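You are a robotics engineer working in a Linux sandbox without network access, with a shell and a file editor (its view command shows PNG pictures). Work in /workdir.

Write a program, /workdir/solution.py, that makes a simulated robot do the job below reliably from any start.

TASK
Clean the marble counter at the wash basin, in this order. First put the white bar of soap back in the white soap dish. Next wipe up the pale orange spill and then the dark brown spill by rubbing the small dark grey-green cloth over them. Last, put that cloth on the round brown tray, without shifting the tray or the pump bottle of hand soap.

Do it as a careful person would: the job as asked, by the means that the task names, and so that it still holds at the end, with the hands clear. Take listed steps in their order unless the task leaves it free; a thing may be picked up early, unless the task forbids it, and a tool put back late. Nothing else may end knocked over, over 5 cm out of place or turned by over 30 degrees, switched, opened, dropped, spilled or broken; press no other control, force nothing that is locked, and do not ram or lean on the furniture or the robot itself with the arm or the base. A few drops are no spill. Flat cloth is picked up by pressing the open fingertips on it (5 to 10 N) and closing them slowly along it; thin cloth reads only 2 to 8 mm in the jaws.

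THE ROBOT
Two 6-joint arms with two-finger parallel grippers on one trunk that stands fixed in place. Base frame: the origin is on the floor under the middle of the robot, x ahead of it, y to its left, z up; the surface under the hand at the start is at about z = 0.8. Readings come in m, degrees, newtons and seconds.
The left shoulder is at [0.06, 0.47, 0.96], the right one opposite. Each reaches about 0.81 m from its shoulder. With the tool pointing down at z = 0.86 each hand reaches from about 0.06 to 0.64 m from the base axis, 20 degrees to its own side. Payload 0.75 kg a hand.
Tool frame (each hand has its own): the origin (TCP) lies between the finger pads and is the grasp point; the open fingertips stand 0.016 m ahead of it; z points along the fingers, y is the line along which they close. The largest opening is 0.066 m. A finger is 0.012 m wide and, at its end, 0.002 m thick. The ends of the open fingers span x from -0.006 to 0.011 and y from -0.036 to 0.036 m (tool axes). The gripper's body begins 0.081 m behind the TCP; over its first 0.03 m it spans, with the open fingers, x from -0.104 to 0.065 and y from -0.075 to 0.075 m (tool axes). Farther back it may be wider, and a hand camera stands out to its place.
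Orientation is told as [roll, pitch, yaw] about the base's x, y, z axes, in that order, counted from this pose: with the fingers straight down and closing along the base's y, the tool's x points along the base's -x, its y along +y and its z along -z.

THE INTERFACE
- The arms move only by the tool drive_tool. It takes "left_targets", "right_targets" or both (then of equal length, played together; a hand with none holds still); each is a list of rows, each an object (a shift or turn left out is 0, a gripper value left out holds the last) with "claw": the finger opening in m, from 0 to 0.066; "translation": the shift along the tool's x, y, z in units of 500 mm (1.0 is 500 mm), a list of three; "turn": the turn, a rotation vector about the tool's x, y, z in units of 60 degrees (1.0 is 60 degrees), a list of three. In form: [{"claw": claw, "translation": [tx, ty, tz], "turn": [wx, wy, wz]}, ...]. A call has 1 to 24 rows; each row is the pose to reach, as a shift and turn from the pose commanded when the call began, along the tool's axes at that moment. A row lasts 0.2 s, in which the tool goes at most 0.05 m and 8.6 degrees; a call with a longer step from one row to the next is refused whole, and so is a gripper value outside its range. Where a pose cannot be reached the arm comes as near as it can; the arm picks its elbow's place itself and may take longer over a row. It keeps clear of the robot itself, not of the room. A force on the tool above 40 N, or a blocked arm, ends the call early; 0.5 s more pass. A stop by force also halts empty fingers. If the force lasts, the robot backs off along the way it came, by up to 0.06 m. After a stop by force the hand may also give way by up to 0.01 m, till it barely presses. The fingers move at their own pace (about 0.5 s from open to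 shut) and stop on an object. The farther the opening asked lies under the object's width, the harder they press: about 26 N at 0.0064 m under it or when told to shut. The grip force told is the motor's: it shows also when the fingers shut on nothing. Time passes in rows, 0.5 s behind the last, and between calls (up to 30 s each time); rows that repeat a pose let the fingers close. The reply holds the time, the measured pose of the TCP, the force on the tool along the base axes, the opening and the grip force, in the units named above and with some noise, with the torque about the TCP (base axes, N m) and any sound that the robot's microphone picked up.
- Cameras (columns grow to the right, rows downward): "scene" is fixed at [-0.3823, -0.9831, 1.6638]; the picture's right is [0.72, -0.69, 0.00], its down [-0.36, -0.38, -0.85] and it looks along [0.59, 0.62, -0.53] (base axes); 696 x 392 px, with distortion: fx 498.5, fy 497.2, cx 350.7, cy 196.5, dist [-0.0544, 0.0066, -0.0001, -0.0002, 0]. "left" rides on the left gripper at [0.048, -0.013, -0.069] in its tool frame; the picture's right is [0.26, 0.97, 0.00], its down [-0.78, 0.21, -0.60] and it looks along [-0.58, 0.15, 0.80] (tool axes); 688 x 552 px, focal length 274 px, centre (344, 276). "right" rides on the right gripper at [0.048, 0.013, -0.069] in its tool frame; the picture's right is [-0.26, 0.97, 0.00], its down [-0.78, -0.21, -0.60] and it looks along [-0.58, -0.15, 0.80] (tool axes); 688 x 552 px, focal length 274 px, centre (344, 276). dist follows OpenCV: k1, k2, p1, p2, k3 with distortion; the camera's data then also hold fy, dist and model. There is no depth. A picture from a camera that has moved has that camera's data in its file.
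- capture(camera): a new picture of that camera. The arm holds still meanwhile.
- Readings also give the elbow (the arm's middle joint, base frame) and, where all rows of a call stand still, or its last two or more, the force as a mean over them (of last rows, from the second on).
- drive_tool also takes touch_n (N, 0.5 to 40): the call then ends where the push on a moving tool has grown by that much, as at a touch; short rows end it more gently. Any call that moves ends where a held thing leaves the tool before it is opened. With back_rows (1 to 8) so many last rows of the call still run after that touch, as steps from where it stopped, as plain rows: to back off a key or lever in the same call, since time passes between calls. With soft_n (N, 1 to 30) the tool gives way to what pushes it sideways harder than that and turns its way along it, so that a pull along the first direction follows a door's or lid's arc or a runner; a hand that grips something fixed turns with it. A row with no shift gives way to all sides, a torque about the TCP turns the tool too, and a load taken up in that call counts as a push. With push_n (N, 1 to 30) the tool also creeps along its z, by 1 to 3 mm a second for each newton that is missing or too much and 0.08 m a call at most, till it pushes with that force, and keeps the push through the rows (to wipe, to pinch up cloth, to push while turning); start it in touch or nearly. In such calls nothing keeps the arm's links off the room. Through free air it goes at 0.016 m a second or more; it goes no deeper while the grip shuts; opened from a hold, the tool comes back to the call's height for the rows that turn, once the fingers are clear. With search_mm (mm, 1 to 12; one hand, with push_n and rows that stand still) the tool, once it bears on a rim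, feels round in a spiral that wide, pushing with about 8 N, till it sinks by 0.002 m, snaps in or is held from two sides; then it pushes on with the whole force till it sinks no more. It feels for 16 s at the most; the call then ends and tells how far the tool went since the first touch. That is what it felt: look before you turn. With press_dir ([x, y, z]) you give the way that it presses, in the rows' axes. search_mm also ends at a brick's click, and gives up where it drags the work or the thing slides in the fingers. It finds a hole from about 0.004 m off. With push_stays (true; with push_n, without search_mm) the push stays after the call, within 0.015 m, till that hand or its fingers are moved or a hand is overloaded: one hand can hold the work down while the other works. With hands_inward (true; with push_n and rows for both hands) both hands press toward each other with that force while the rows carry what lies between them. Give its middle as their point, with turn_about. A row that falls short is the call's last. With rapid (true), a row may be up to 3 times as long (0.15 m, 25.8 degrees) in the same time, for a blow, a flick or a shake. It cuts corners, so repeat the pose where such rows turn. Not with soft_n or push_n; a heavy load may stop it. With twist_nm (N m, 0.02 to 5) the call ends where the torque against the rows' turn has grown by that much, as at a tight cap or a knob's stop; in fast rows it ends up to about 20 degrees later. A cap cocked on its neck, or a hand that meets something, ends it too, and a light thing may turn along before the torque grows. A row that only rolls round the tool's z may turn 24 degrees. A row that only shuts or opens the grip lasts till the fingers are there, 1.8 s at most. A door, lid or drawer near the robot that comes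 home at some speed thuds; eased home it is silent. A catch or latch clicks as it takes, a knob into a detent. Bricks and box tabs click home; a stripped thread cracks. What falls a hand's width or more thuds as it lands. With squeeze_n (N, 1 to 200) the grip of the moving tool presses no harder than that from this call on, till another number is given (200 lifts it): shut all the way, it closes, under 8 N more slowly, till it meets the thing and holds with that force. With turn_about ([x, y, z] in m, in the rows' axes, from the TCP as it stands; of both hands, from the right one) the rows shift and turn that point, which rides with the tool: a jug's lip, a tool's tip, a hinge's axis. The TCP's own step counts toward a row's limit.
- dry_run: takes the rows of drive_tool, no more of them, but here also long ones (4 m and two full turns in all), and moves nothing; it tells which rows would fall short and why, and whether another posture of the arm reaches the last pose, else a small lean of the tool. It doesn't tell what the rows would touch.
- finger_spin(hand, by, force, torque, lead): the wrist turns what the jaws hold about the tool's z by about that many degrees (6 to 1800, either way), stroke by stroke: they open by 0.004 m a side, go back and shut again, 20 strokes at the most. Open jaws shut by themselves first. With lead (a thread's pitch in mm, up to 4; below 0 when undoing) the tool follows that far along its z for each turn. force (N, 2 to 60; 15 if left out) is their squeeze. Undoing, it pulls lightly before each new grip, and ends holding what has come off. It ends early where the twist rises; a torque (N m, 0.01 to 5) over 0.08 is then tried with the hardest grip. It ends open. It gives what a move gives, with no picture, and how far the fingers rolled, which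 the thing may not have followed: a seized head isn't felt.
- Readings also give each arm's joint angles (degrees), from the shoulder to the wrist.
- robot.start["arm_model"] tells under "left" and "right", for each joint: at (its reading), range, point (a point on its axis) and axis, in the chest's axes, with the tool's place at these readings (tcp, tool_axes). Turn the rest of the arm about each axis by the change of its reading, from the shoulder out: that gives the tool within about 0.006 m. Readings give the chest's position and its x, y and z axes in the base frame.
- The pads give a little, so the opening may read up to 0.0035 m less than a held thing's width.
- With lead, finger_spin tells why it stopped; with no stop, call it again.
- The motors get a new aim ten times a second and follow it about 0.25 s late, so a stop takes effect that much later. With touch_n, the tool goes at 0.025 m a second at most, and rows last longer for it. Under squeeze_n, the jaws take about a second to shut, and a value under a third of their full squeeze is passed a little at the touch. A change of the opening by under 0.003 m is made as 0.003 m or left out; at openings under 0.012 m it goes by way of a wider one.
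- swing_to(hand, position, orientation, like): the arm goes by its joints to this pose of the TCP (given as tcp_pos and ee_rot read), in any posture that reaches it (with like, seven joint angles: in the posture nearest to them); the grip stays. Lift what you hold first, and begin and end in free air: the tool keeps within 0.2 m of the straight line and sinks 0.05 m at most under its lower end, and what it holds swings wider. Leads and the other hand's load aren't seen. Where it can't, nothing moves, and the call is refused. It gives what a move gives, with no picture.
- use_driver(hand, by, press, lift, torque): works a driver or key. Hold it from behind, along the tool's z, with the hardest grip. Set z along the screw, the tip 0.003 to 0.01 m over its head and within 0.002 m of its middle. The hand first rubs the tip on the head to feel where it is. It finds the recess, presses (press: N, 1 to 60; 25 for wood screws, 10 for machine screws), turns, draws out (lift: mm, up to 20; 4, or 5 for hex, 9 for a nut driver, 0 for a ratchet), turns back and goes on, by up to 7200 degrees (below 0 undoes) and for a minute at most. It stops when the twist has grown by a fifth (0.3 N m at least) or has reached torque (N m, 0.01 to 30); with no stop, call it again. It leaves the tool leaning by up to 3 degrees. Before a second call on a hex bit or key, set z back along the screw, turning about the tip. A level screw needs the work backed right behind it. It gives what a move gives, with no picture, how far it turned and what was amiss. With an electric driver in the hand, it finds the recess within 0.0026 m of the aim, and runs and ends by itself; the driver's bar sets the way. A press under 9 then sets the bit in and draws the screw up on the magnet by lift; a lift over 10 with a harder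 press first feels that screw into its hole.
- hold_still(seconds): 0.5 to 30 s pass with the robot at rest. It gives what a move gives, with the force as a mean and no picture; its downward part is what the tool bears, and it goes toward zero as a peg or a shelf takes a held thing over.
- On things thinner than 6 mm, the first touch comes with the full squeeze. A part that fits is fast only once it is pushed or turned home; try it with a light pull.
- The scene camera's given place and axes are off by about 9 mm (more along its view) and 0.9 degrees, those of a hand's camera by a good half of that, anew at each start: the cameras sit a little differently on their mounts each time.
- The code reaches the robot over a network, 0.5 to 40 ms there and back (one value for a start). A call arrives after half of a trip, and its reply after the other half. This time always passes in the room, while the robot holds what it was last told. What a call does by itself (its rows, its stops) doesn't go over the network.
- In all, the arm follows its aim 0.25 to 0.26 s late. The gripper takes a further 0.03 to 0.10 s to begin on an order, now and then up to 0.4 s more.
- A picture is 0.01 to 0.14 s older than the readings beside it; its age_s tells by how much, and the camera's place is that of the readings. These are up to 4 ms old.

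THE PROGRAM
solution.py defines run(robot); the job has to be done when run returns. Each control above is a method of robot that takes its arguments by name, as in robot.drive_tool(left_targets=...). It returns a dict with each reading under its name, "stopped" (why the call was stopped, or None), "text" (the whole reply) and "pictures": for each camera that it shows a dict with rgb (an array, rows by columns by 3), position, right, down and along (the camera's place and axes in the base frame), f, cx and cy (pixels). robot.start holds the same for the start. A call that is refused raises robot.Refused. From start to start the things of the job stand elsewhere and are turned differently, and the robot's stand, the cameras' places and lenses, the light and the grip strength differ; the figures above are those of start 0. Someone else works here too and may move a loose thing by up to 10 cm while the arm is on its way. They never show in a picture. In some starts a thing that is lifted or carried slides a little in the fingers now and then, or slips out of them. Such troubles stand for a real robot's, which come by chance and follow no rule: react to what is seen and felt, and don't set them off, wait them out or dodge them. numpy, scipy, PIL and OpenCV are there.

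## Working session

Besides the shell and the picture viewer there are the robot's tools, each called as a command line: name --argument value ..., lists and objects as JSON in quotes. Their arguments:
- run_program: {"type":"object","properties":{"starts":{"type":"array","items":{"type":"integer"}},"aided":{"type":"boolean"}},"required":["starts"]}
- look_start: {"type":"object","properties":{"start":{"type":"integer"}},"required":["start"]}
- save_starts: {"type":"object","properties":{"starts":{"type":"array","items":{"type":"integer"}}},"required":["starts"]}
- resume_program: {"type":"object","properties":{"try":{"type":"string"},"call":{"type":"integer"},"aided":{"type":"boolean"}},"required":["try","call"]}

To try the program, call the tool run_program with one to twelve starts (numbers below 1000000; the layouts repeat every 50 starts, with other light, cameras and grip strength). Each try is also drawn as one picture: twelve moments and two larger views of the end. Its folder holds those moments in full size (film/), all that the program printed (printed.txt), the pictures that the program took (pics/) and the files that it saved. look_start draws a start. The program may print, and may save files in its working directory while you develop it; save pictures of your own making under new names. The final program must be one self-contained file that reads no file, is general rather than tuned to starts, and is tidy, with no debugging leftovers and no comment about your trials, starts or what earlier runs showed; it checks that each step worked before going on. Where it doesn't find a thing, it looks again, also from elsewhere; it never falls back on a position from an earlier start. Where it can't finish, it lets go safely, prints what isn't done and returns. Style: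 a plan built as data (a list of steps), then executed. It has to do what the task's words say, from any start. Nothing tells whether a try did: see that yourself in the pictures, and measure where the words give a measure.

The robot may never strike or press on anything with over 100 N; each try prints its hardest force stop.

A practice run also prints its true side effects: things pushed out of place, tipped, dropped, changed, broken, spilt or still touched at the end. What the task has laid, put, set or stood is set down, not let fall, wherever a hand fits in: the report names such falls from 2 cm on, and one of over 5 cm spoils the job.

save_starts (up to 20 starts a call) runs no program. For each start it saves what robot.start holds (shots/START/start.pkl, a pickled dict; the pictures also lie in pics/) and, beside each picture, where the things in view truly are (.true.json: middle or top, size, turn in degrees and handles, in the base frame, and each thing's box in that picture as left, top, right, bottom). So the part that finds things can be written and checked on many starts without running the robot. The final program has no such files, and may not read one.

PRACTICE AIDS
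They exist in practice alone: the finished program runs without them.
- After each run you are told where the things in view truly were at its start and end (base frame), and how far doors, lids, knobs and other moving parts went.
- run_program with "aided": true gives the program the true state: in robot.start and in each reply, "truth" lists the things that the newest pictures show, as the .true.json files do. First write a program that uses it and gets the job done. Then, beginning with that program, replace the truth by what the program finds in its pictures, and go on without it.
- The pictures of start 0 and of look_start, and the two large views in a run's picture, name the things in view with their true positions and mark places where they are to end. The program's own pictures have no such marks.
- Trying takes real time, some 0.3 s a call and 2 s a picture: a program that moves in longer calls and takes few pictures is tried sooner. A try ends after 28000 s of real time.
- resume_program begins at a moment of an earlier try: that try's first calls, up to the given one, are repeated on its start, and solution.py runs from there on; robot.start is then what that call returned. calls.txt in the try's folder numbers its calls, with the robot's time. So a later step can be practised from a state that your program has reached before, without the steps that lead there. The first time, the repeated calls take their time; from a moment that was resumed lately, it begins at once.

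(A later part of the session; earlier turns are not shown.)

View /workdir/viz/scene_0.png

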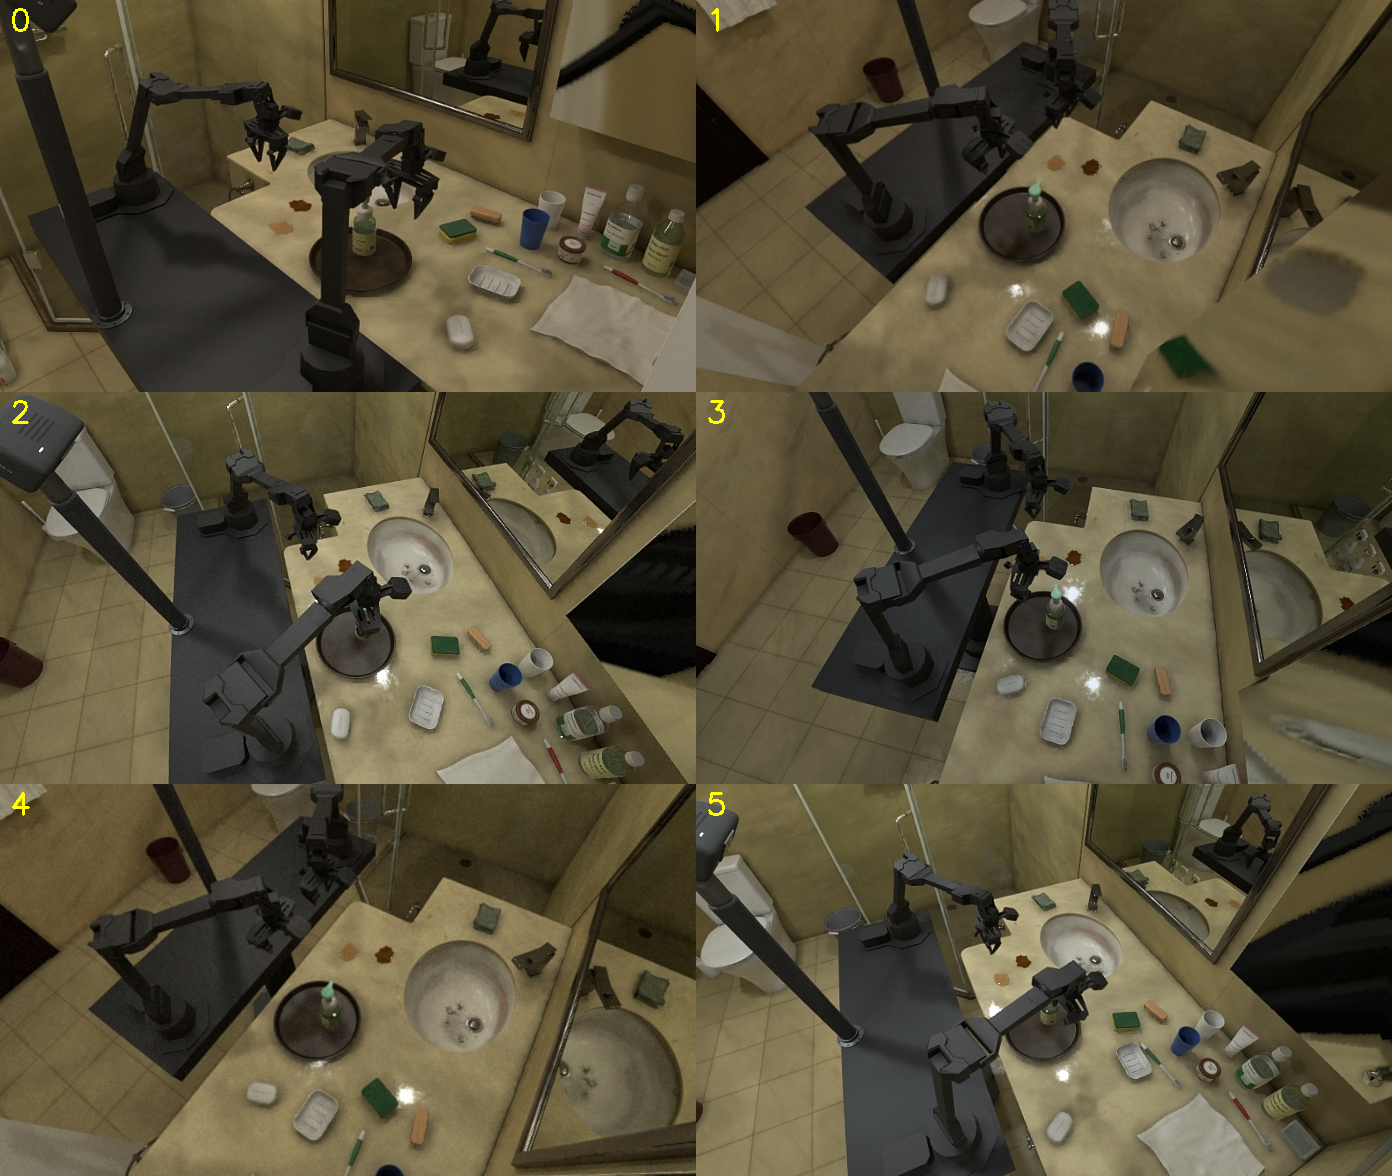

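View /workdir/viz/scene_6.png

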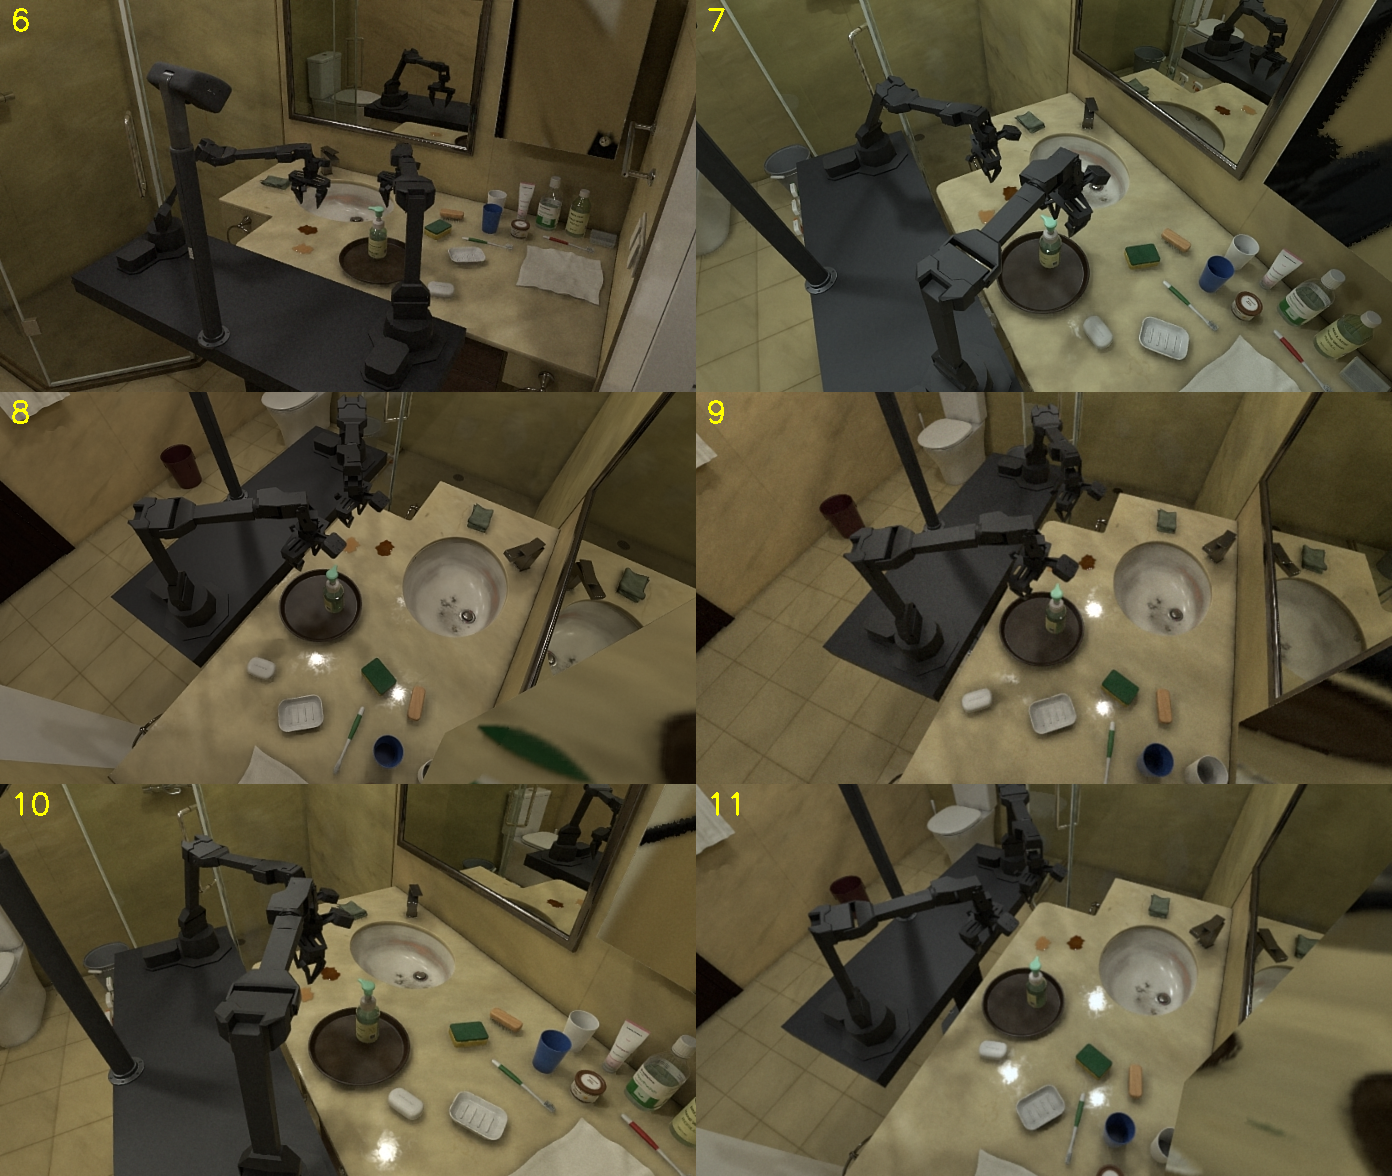

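View /workdir/viz/left_0.png

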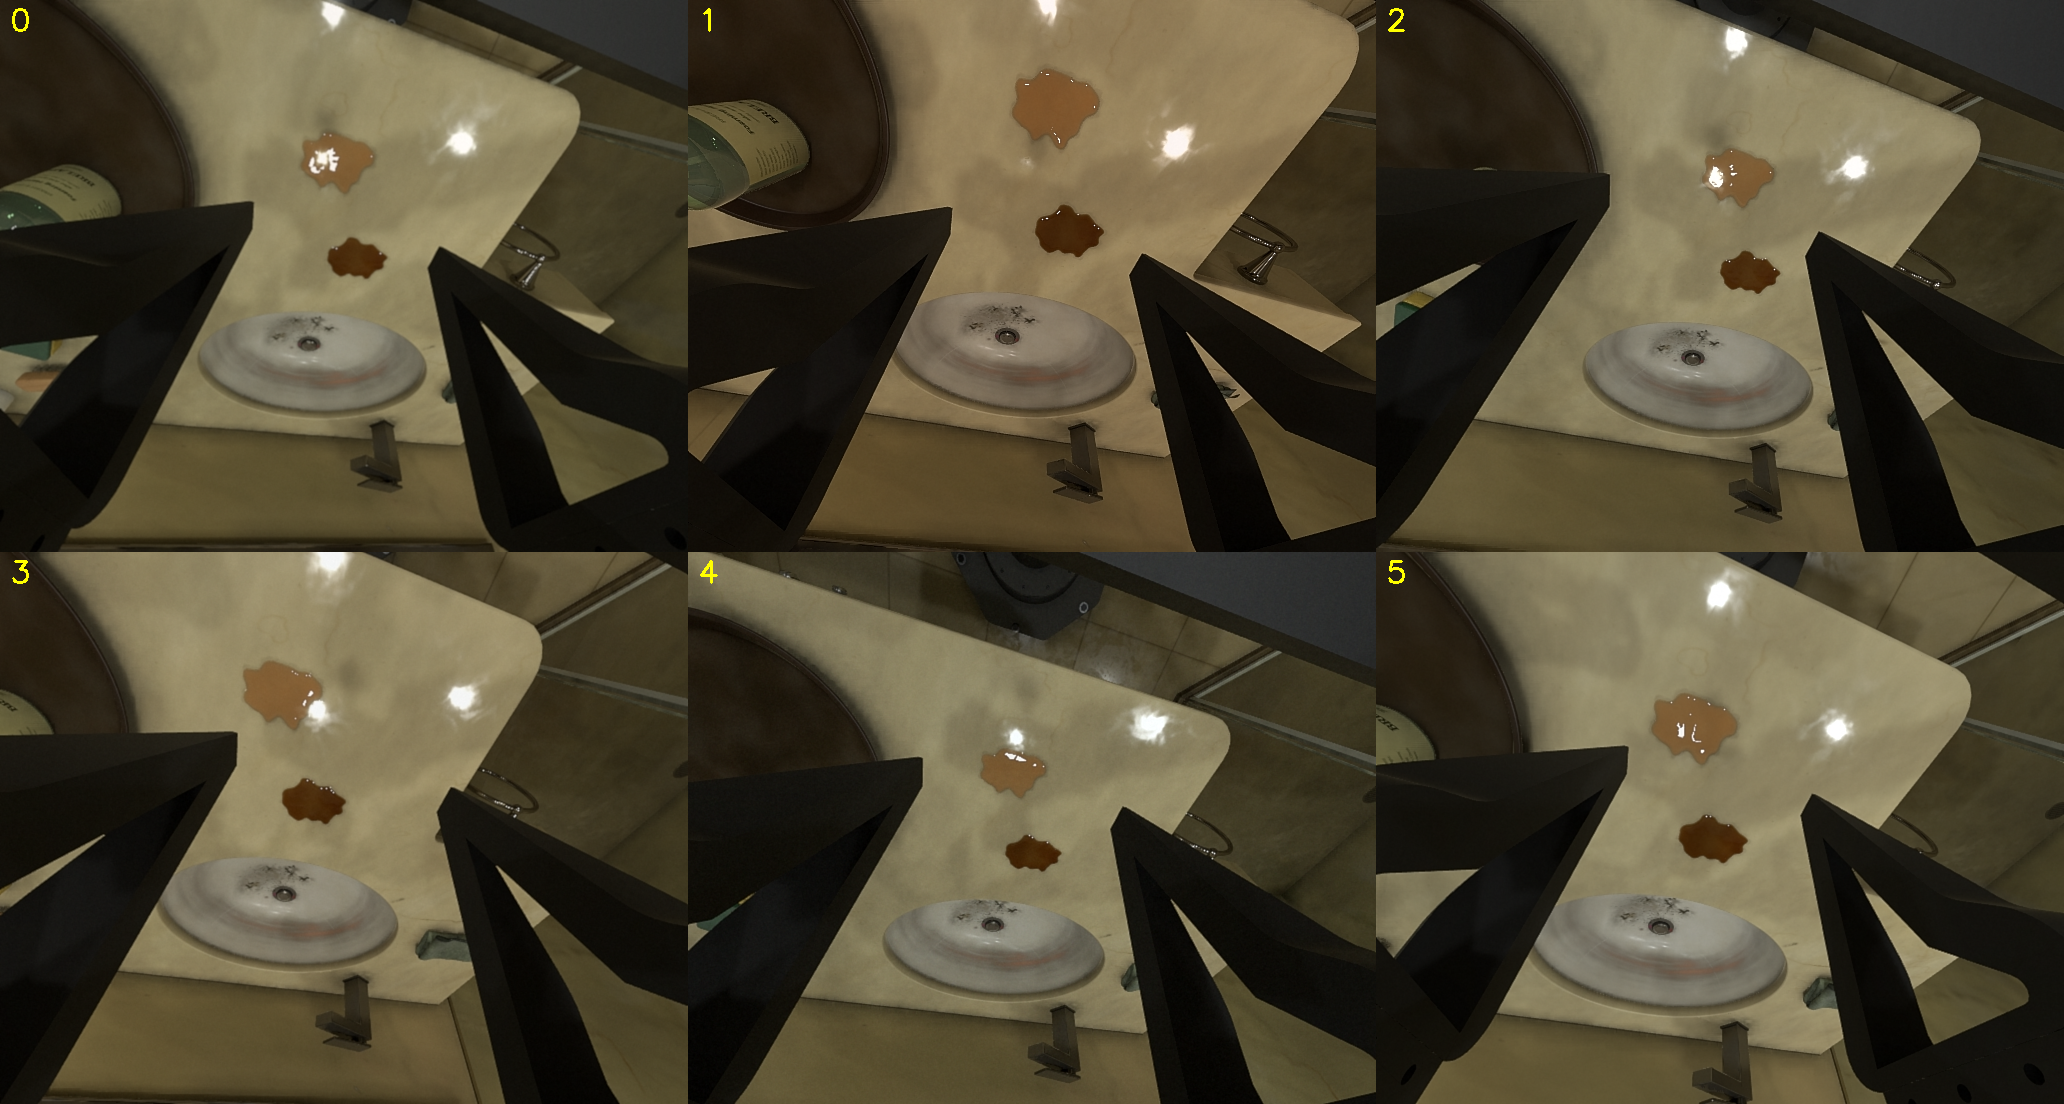

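View /workdir/viz/right_0.png

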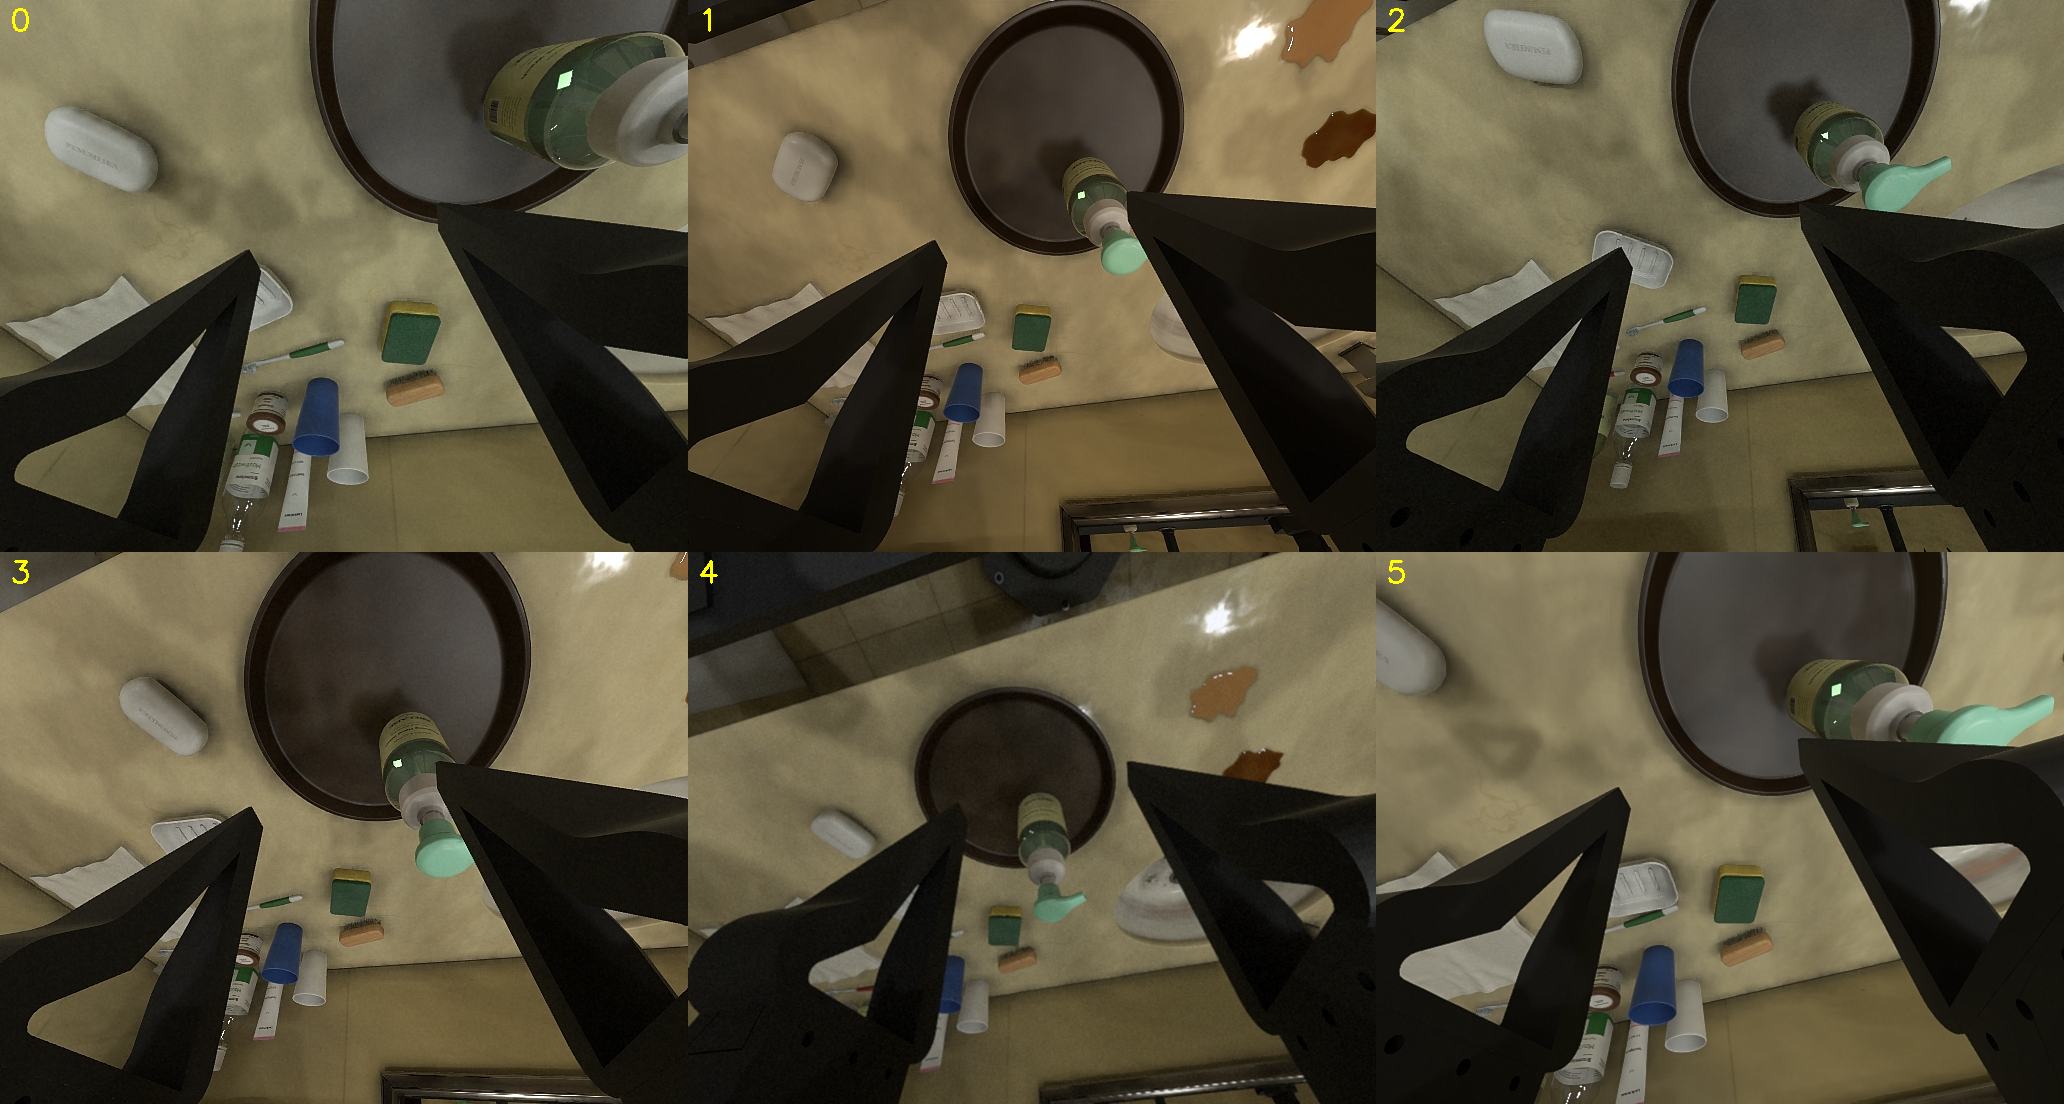

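```bash
cd /workdir; cat > /tmp/t.py <<'E'
import cv2, numpy as np, pickle, json
from scipy.spatial.transform import Rotation as Rot
np.set_printoptions(precision=4,suppress=True,linewidth=200)
R0=np.diag([-1.,1,-1])
def proj(p,P):
    R=np.array([p['right'],p['down'],p['along']]); q=(P-p['position'])@R.T
    x=q[...,0]/q[...,2]; y=q[...,1]/q[...,2]
    if 'dist' in p:
        k1,k2,p1,p2,k3=p['dist']; r2=x*x+y*y; s=1+k1*r2+k2*r2*r2+k3*r2**3
        x,y=x*s+2*p1*x*y+p2*(r2+2*x*x), y*s+p1*(r2+2*y*y)+2*p2*x*y
    return x*p['f']+p['cx'], y*p.get('fy',p['f'])+p['cy']
def top(p,res=0.0015):
    xs=np.arange(1.05,0.05,-res); ys=np.arange(0.8,-1.0,-res)
    X,Y=np.meshgrid(xs,ys,indexing='ij'); P=np.stack([X,Y,X*0+0.8],-1)
    u,v=proj(p,P)
    im=cv2.remap(p['rgb'][:,:,::-1].copy(),u.astype('f'),v.astype('f'),cv2.INTER_CUBIC)
    for x in np.arange(0.1,1.01,0.1):
        r=int((1.05-x)/res); cv2.line(im,(0,r),(im.shape[1],r),(90,90,90),1); cv2.putText(im,'%.1f'%x,(0,r),0,0.4,(0,255,255))
    for y in np.arange(-0.9,0.8,0.1):
        c=int((0.8-y)/res); cv2.line(im,(c,0),(c,im.shape[0]),(90,90,90),1); cv2.putText(im,'%.1f'%y,(c,12),0,0.4,(0,255,255))
    return im
ims=[]
for s in range(20):
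    d=pickle.load(open(f'shots/{s}/start.pkl','rb'))
    for h in ['left','right']:
        p=d['pictures'][h]; R=Rot.from_euler('xyz',d[h+'_ee_rot'],degrees=True).as_matrix()@R0
        print(s,h,R.T@(p['position']-d[h+'_tcp_pos']),R.T@p['along'],R.T@p['right'],p['f'],p['cx'],p['cy'],p.get('dist'),p['rgb'].shape)
    if s in (18,2): ims.append(top(d['pictures']['scene']))
    p=d['pictures']['scene']; print('   scene',p['f'],p.get('dist'),p['rgb'].shape)
cv2.imwrite('viz/top.png',np.vstack(ims))
E
python3 /tmp/t.py
```

```text
0 left [ 0.0477 -0.0132 -0.0685] [-0.5778  0.1537  0.8015] [ 0.2572  0.9664 -0.    ] 273.6 344.0 276.0 None (552, 688, 3)
0 right [ 0.0477  0.0132 -0.0704] [-0.5781 -0.1517  0.8018] [-0.2551  0.9669 -0.001 ] 273.6 344.0 276.0 None (552, 688, 3)
   scene 498.5 [-0.0544  0.0066 -0.0001 -0.0002  0.    ] (392, 696, 3)
1 left [ 0.0484 -0.012  -0.0685] [-0.5782  0.1535  0.8013] [ 0.2565  0.9666 -0.0002] 273.6 344.0 276.0 None (552, 688, 3)
1 right [ 0.0477  0.0121 -0.0705] [-0.579  -0.1519  0.8011] [-0.2551  0.9669 -0.0012] 273.6 344.0 276.0 None (552, 688, 3)
   scene 340.4 [-0.0544  0.0066 -0.0001 -0.0002  0.    ] (392, 696, 3)
2 left [ 0.0488 -0.0122 -0.0684] [-0.5771  0.153   0.8022] [0.2574 0.9663 0.0009] 273.6 344.0 276.0 None (552, 688, 3)
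2 right [ 0.0477  0.0123 -0.0704] [-0.5774 -0.1532  0.8019] [-0.255   0.967   0.0012] 273.6 344.0 276.0 None (552, 688, 3)
   scene 306.5 [-0.0544  0.0066 -0.0001 -0.0002  0.    ] (392, 696, 3)
3 left [ 0.0467 -0.0128 -0.0685] [-0.5757  0.1518  0.8035] [ 0.2548  0.967  -0.    ] 273.6 344.0 276.0 None (552, 688, 3)
3 right [ 0.0481  0.0125 -0.0705] [-0.5758 -0.1535  0.803 ] [-0.2575  0.9663 -0.0001] 273.6 344.0 276.0 None (552, 688, 3)
   scene 301.6 [-0.0544  0.0066 -0.0001 -0.0002  0.    ] (392, 696, 3)
4 left [ 0.0469 -0.0133 -0.0683] [-0.577   0.1527  0.8023] [0.2569 0.9664 0.0006] 273.6 344.0 276.0 None (552, 688, 3)
4 right [ 0.0479  0.0132 -0.0704] [-0.5777 -0.1518  0.802 ] [-0.2539  0.9672  0.0001] 273.6 344.0 276.0 None (552, 688, 3)
   scene 338.3 [-0.0544  0.0066 -0.0001 -0.0002  0.    ] (392, 696, 3)
5 left [ 0.0481 -0.0118 -0.0684] [-0.5764  0.1514  0.8029] [0.2561 0.9667 0.0014] 273.6 344.0 276.0 None (552, 688, 3)
5 right [ 0.0478  0.0122 -0.0703] [-0.5763 -0.1535  0.8027] [-0.2565  0.9666  0.0006] 273.6 344.0 276.0 None (552, 688, 3)
   scene 302.5 [-0.0544  0.0066 -0.0001 -0.0002  0.    ] (392, 696, 3)
6 left [ 0.0488 -0.0124 -0.0689] [-0.5763  0.1524  0.8029] [ 0.255   0.9669 -0.0006] 273.6 344.0 276.0 None (552, 688, 3)
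6 right [ 0.0476  0.0125 -0.0703] [-0.5748 -0.1526  0.8038] [-0.2568  0.9665 -0.0003] 273.6 344.0 276.0 None (552, 688, 3)
   scene 498.5 [-0.0544  0.0066 -0.0001 -0.0002  0.    ] (392, 696, 3)
7 left [ 0.0487 -0.0133 -0.068 ] [-0.5764  0.1517  0.8029] [0.2559 0.9667 0.0011] 273.6 344.0 276.0 None (552, 688, 3)
7 right [ 0.0475  0.0127 -0.0704] [-0.5772 -0.1539  0.8019] [-0.2563  0.9666  0.0009] 273.6 344.0 276.0 None (552, 688, 3)
   scene 351.6 [-0.0544  0.0066 -0.0001 -0.0002  0.    ] (392, 696, 3)
8 left [ 0.0493 -0.0127 -0.0664] [-0.5773  0.153   0.802 ] [ 0.2551  0.9668 -0.0008] 273.6 344.0 276.0 None (552, 688, 3)
8 right [ 0.0484  0.0123 -0.0704] [-0.5769 -0.1525  0.8024] [-0.2563  0.9666 -0.0007] 273.6 344.0 276.0 None (552, 688, 3)
   scene 317.2 [-0.0544  0.0066 -0.0001 -0.0002  0.    ] (392, 696, 3)
9 left [ 0.0475 -0.0121 -0.0686] [-0.5762  0.1539  0.8026] [ 0.2572  0.9663 -0.0006] 273.6 344.0 276.0 None (552, 688, 3)
9 right [ 0.0482  0.0122 -0.0699] [-0.5769 -0.1524  0.8025] [-0.2557  0.9667 -0.0004] 273.6 344.0 276.0 None (552, 688, 3)
   scene 312.8 [-0.0544  0.0066 -0.0001 -0.0002  0.    ] (392, 696, 3)
10 left [ 0.0479 -0.0133 -0.0685] [-0.5772  0.1509  0.8025] [0.2565 0.9665 0.0027] 273.6 344.0 276.0 None (552, 688, 3)
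10 right [ 0.0476  0.0129 -0.0704] [-0.5774 -0.1548  0.8017] [-0.256   0.9667  0.0021] 273.6 344.0 276.0 None (552, 688, 3)
   scene 373.3 [-0.0544  0.0066 -0.0001 -0.0002  0.    ] (392, 696, 3)
11 left [ 0.048  -0.0117 -0.0686] [-0.5755  0.1521  0.8035] [ 0.2554  0.9669 -0.0001] 273.6 344.0 276.0 None (552, 688, 3)
11 right [ 0.0479  0.0125 -0.0703] [-0.5756 -0.1541  0.8032] [-0.257   0.9664  0.0012] 273.6 344.0 276.0 None (552, 688, 3)
   scene 319.6 [-0.0544  0.0066 -0.0001 -0.0002  0.    ] (392, 696, 3)
12 left [ 0.0485 -0.0127 -0.0689] [-0.5762  0.1546  0.8025] [ 0.2571  0.9663 -0.0015] 273.6 344.0 276.0 None (552, 688, 3)
12 right [ 0.0476  0.0125 -0.0702] [-0.5763 -0.1509  0.8032] [-0.2555  0.9669 -0.0017] 273.6 344.0 276.0 None (552, 688, 3)
   scene 349.5 [-0.0544  0.0066 -0.0001 -0.0002  0.    ] (392, 696, 3)
13 left [ 0.0483 -0.0129 -0.0689] [-0.5767  0.1526  0.8025] [0.2569 0.9664 0.001 ] 273.6 344.0 276.0 None (552, 688, 3)
13 right [ 0.0476  0.0128 -0.0701] [-0.578  -0.154   0.8013] [-0.2555  0.9668  0.0014] 273.6 344.0 276.0 None (552, 688, 3)
   scene 331.3 [-0.0544  0.0066 -0.0001 -0.0002  0.    ] (392, 696, 3)
14 left [ 0.0487 -0.0125 -0.0684] [-0.5778  0.1527  0.8017] [0.2564 0.9666 0.0007] 273.6 344.0 276.0 None (552, 688, 3)
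14 right [ 0.0474  0.0125 -0.0704] [-0.5778 -0.1533  0.8016] [-0.2567  0.9666 -0.0001] 273.6 344.0 276.0 None (552, 688, 3)
   scene 498.5 [-0.0544  0.0066 -0.0001 -0.0002  0.    ] (392, 696, 3)
15 left [ 0.0458 -0.0128 -0.0668] [-0.5769  0.1513  0.8027] [0.2556 0.9669 0.0015] 273.6 344.0 276.0 None (552, 688, 3)
15 right [ 0.0479  0.0128 -0.0703] [-0.5766 -0.154   0.8024] [-0.2565  0.9666  0.0012] 273.6 344.0 276.0 None (552, 688, 3)
   scene 309.1 [-0.0544  0.0066 -0.0001 -0.0002  0.    ] (392, 696, 3)
16 left [ 0.0484 -0.0127 -0.0686] [-0.5781  0.1522  0.8016] [0.2555 0.9668 0.0006] 273.6 344.0 276.0 None (552, 688, 3)
16 right [ 0.0476  0.0125 -0.0699] [-0.5779 -0.1528  0.8017] [-0.2567  0.9666 -0.0008] 273.6 344.0 276.0 None (552, 688, 3)
   scene 350.4 [-0.0544  0.0066 -0.0001 -0.0002  0.    ] (392, 696, 3)
17 left [ 0.0476 -0.013  -0.0679] [-0.5767  0.1529  0.8025] [0.2577 0.9662 0.0011] 273.6 344.0 276.0 None (552, 688, 3)
17 right [ 0.0477  0.0129 -0.0702] [-0.577  -0.152   0.8024] [-0.2547  0.967  -0.0001] 273.6 344.0 276.0 None (552, 688, 3)
   scene 426.1 [-0.0544  0.0066 -0.0001 -0.0002  0.    ] (392, 696, 3)
18 left [ 0.0488 -0.0122 -0.0684] [-0.5751  0.1528  0.8036] [ 0.2548  0.9669 -0.0015] 273.6 344.0 276.0 None (552, 688, 3)
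18 right [ 0.0477  0.0126 -0.0707] [-0.5761 -0.1523  0.8031] [-0.2578  0.9662 -0.0017] 273.6 344.0 276.0 None (552, 688, 3)
   scene 277.2 [-0.0544  0.0066 -0.0001 -0.0002  0.    ] (392, 696, 3)
19 left [ 0.0474 -0.0118 -0.0686] [-0.577   0.1529  0.8023] [0.2568 0.9665 0.0004] 273.6 344.0 276.0 None (552, 688, 3)
19 right [ 0.0483  0.0125 -0.0699] [-0.578  -0.1526  0.8017] [-0.2554  0.9668 -0.0001] 273.6 344.0 276.0 None (552, 688, 3)
   scene 298.0 [-0.0544  0.0066 -0.0001 -0.0002  0.    ] (392, 696, 3)
```

View /workdir/viz/top.png

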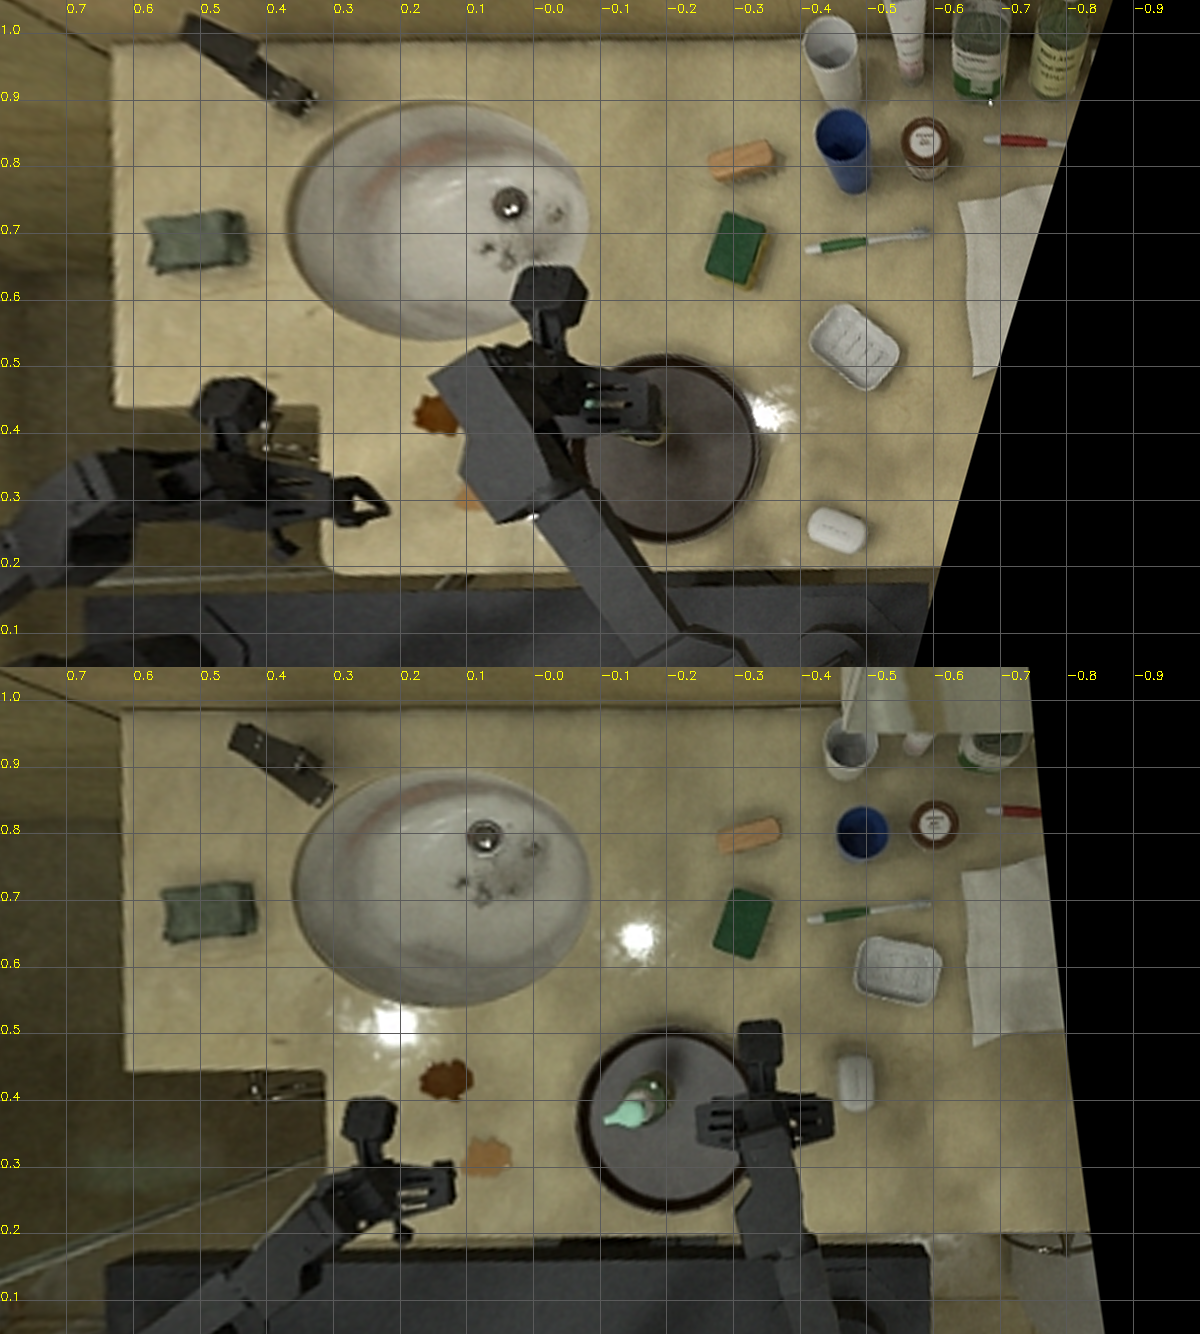

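```bash
cd /workdir; mkdir -p dev; cat > dev/base.py <<'E'
import pickle, time
import numpy as np, cv2
from scipy.spatial.transform import Rotation as Rot
np.set_printoptions(precision=4, suppress=True, linewidth=200)
R0 = np.diag([-1., 1, -1])
SH = {'left': np.array([0.06, 0.47, 0.96]), 'right': np.array([0.06, -0.47, 0.96])}
def rz(a): return Rot.from_euler('z', a, degrees=True).as_matrix()
def ry(a): return Rot.from_euler('y', a, degrees=True).as_matrix()
def orient(yaw=0, tilt=0, az=None):
    if az is None: az = yaw
    return rz(az) @ ry(-tilt) @ rz(yaw - az) @ R0
class Dev:
    def __init__(s, robot):
        s.r = robot; s.last = robot.start; s.log = [('start', {}, robot.start)]
    def pose(s, h):
        return np.array(s.last[h + '_tcp_pos']), Rot.from_euler('xyz', s.last[h + '_ee_rot'], degrees=True).as_matrix() @ R0
    def call(s, name, **kw):
        out = getattr(s.r, name)(**kw)
        if 'left_tcp_pos' in out: s.last = out
        s.log.append((name, kw, out))
        return out
    def show(s, h, tag=''):
        o = s.last
        print(tag, 't', o['time'], h, o[h + '_tcp_pos'], o[h + '_ee_rot'], 'F', o[h + '_contact_force'], 'w', o[h + '_grip_width'], o[h + '_grip_force'], 'q', o[h + '_joint angles'], o['stopped'], list(o.get('pictures', {})))
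    def rows(s, h, way, claw=None, step=0.035, turn=7):
        p0, Ra = s.pose(h); rows = []; p, R = p0, Ra
        for p1, R1 in way:
            p1 = np.array(p1, float); R1 = R if R1 is None else R1
            w = Rot.from_matrix(R.T @ R1).as_rotvec()
            n = max(1, int(np.ceil(max(np.linalg.norm(p1 - p) / step, np.degrees(np.linalg.norm(w)) / turn))))
            for i in range(1, n + 1):
                rows.append((p + (p1 - p) * i / n, R @ Rot.from_rotvec(w * i / n).as_matrix()))
            p, R = p1, R1
        return rows
    def move(s, h, way, claw=None, step=0.035, turn=7, hold=0, **kw):
        rows = s.rows(h, way, claw, step, turn); rows += [rows[-1]] * hold
        p0, Ra = s.pose(h)
        for k in range(0, len(rows), 24):
            out = []
            for p, R in rows[k:k + 24]:
                row = {'translation': (Ra.T @ (p - p0) / 0.5).tolist(), 'turn': (Rot.from_matrix(Ra.T @ R).as_rotvec(degrees=True) / 60).tolist()}
                if claw is not None: row['claw'] = claw
                out.append(row)
            o = s.call('drive_tool', **{h + '_targets': out}, **kw)
            p0, Ra = p, R
            if o['stopped']: break
        return o
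    def go(s, h, p, R=None, **kw):
        o = s.move(h, [(p, R)], **kw); s.show(h, 'go %s' % np.round(p, 3)); return o
    def snap(s, cam):
        return s.call('capture', camera=cam)
    def save(s):
        pickle.dump(s.log, open('log.pkl', 'wb'))
def thing(o, name, key='centre'):
    for t in o['truth']:
        if t['name'] == name and key in t: return t
E
cat > dev/e1.py <<'E'
def run(robot):
    d = Dev(robot)
    print(robot.start.keys(), [m for m in dir(robot) if not m.startswith('_')])
    p, R = d.pose('right')
    o = d.go('right', p + [0, 0, 0.06], orient())
    print(o['text']); print(o.keys())
    o = d.go('right', [0.33, -0.5, 1.08], orient())
    o = d.snap('right'); print(o['text']); print(o.keys())
    o = d.call('dry_run', left_targets=[{'translation': [-0.9, 0.8, 0.4]}]); print(o)
    d.go('right', [0.36, -0.5, 1.05], orient(0, -20)); d.snap('right')
    d.go('left', [0.36, 0.2, 1.05], orient(0, -20)); d.snap('left')
    d.go('left', [0.52, 0.42, 1.05], orient(0, 0)); d.snap('left')
    d.snap('scene')
    o = d.call('hold_still', seconds=1); print(o['text'])
    d.save()
E
cat dev/base.py dev/e1.py > solution.py
```

```text
(no output)
```

run_program --starts '[0]' --aided true

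```text
start 0: the program ran to its end; ended at 9 s after 12 calls; force stops 0; side effects: none; picture: runs/002_start0/film.png
truly, at the start (base frame, m): bar of soap middle [0.355, -0.57, 0.815], turned 46.0 degrees; soap dish top [0.556, -0.529, 0.81], turned -75.0 degrees; cleaning cloth middle [0.694, 0.461, 0.81], its own corners [[0.642, 0.517, 0.818], [0.648, 0.525, 0.822], [0.726, 0.52, 0.803], [0.723, 0.514, 0.801]], 18% lying open; round tray top [0.38, -0.22, 0.804], turned -90.0 degrees; soap pump middle [0.419, -0.193, 0.98], slid to -0.0 (shut 0.0, open 0.012); pump collar middle [0.42, -0.195, 0.883], turned -90.0 degrees; hand soap bottle middle [0.42, -0.195, 0.871], turned -90.0 degrees; round tray middle [0.38, -0.22, 0.812], turned -90.0 degrees; soap dish middle [0.556, -0.529, 0.812], turned -75.0 degrees; sponge middle [0.67, -0.33, 0.816]; top drawer unit drawer middle [0.382, -0.462, 0.657], slid to 0.0 (shut 0.0, open 0.333); toothbrush middle [0.69, -0.52, 0.808], turned -82.0 degrees; nail brush middle [0.8, -0.34, 0.817], turned -75.0 degrees; plastic cup middle [0.79, -0.5, 0.85], turned -90.0 degrees
truly, at the end (base frame, m): bar of soap middle [0.355, -0.57, 0.815], turned 46.0 degrees; soap dish top [0.556, -0.529, 0.81], turned -75.0 degrees; cleaning cloth middle [0.694, 0.461, 0.81], its own corners [[0.642, 0.517, 0.818], [0.648, 0.525, 0.822], [0.726, 0.52, 0.803], [0.723, 0.514, 0.801]], 18% lying open; round tray top [0.38, -0.22, 0.804], turned -90.0 degrees; soap dish middle [0.556, -0.529, 0.812], turned -75.0 degrees; pump collar middle [0.42, -0.195, 0.883], turned -90.0 degrees; hand soap bottle middle [0.42, -0.195, 0.871], turned -90.0 degrees; round tray middle [0.38, -0.22, 0.812], turned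 -90.0 degrees; top drawer unit drawer middle [0.382, -0.462, 0.657], slid to 0.0 (shut 0.0, open 0.333); left towel ring middle [0.404, 0.444, 0.657], turned to 0.0 degrees (shut 0.0, open 90.0); toothbrush middle [0.69, -0.52, 0.808], turned -82.0 degrees; tap lever middle [0.901, 0.302, 0.931], turned to -0.0 degrees (shut 0.0, open 25.0); tap temperature swivel middle [0.912, 0.328, 0.923], turned to 14.0 degrees (shut -40.0, open 40.0); sponge middle [0.67, -0.33, 0.816]
truly, parts that move: soap pump slides from 0 (shut) to 12 (open) mm: -0 at the start, -0 to -0 on the way, -0 at the end; top drawer unit drawer slides from 0 (shut) to 333 (open) mm: 0 at the start, 0 to 0 on the way, 0 at the end; left towel ring turns from 0 (shut) to 90 (open) degrees: 0 at the start, 0 to 0 on the way, 0 at the end; tap lever turns from 0 (shut) to 25 (open) degrees: -0 at the start, -0 to -0 on the way, -0 at the end; tap temperature swivel turns from -40 (shut) to 40 (open) degrees: 14 at the start, 14 to 14 on the way, 14 at the end
, 0.53, 0.814], [0.648, 0.525, 0.822], [0.664, 0.397, 0.806]], 'top_z': 0.829, 'own_corners': [[0.642, 0.517, 0.818], [0.648, 0.525, 0.822], [0.726, 0.52, 0.803], [0.723, 0.514, 0.801]], 'lies_open': 0.18}, {'name': 'round tray', 'top': [0.38, -0.22, 0.804], 'size': [0.17, 0.17], 'yaw': -90.0}, {'name': 'soap pump', 'centre': [0.419, -0.193, 0.98], 'handles': [[0.42, -0.195, 0.997]], 'moves': 'slides', 'axis': [0.0, 0.0, -1.0], 'now': -0.0, 'shut_open': [0.0, 0.012]}, {'name': 'pump collar', 'centre': [0.42, -0.195, 0.883], 'size': [0.043, 0.043, 0.141], 'yaw': -90.0, 'tilt': 0, 'foot_top_z': [0.812, 0.953]}, {'name': 'hand soap bottle', 'centre': [0.42, -0.195, 0.871], 'size': [0.065, 0.065, 0.135], 'yaw': -90.0, 'tilt': 0, 'foot_top_z': [0.804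, 0.939]}, {'name': 'soap dish', 'centre': [0.556, -0.529, 0.812], 'size': [0.125, 0.09, 0.024], 'yaw': -75.0, 'tilt': 0, 'foot_top_z': [0.8, 0.824]}, {'name': 'round tray', 'centre': [0.38, -0.22, 0.812], 'size': [0.278, 0.278, 0.024], 'yaw': -90.0, 'tilt': 0, 'foot_top_z': [0.8, 0.824]}, {'name': 'top drawer unit drawer', 'centre': [0.382, -0.462, 0.657], 'handles': [[0.213, -0.462, 0.673]], 'moves': 'slides', 'axis': [-1.0, 0.0, 0.0], 'now': 0.0, 'shut_open': [0.0, 0.333]}], 'pictures': {}}
go [ 0.36 -0.5   1.05] t 3.8 right [0.3543, -0.5028, 1.0557] [0.3, 18.9, -0.1] F [-15.1, 0.5, -8.4] w 0.066 0.1 q [-5.4, 0.2, 0.0, 92.6, -1.5, 106.0, -5.4] None []
go [0.36 0.2  1.05] t 5.3 left [0.3623, 0.1985, 1.0465] [0.7, 20.8, 0.4] F [-1.5, 1.6, -6.3] w 0.066 0.1 q [36.2, 20.9, 0.0, 66.3, 12.4, 109.7, 38.9] None []
go [0.52 0.42 1.05] t 7.6 left [0.5157, 0.4212, 1.0558] [-1.6, -0.3, 0.0] F [-10.4, 0.4, -2.4] w 0.066 0.2 q [5.4, 20.0, 0.0, 63.5, 1.6, 96.1, 5.5] None []
time: 9.1
left_tcp_pos: [0.5167, 0.4213, 1.0556]
left_ee_rot: [-1.6, -0.6, -0.1]
left_contact_force: [-11.4, -0.2, -4.0]
left_mean force: [-6.38, 0.07, -0.61]
left_moment: [-0.08, 0.03, 0.06]
left_grip_width: 0.066
left_grip_force: 0.0
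left_joint angles: [5.4, 20.0, 0.0, 63.5, 1.6, 95.7, 5.4]
left_elbow: [0.2182, 0.4549, 1.2208]
right_tcp_pos: [0.3558, -0.5026, 1.0561]
right_ee_rot: [0.2, 19.0, -0.1]
right_contact_force: [-10.2, 0.2, -4.9]
right_mean force: [-11.65, 0.4, -5.88]
right_moment: [0.07, -0.38, 0.05]
right_grip_width: 0.066
right_grip_force: 0.0
right_joint angles: [-5.3, 0.7, 0.0, 92.1, -1.6, 106.3, -5.4]
right_elbow: [0.123, -0.476, 1.2591]
chest position: [0.0001, -0.0001, 0.9599]
chest axes: [[1.0, 0.0, 0.0], [0.0, 1.0, 0.0], [0.0, 0.0, 1.0]]
```

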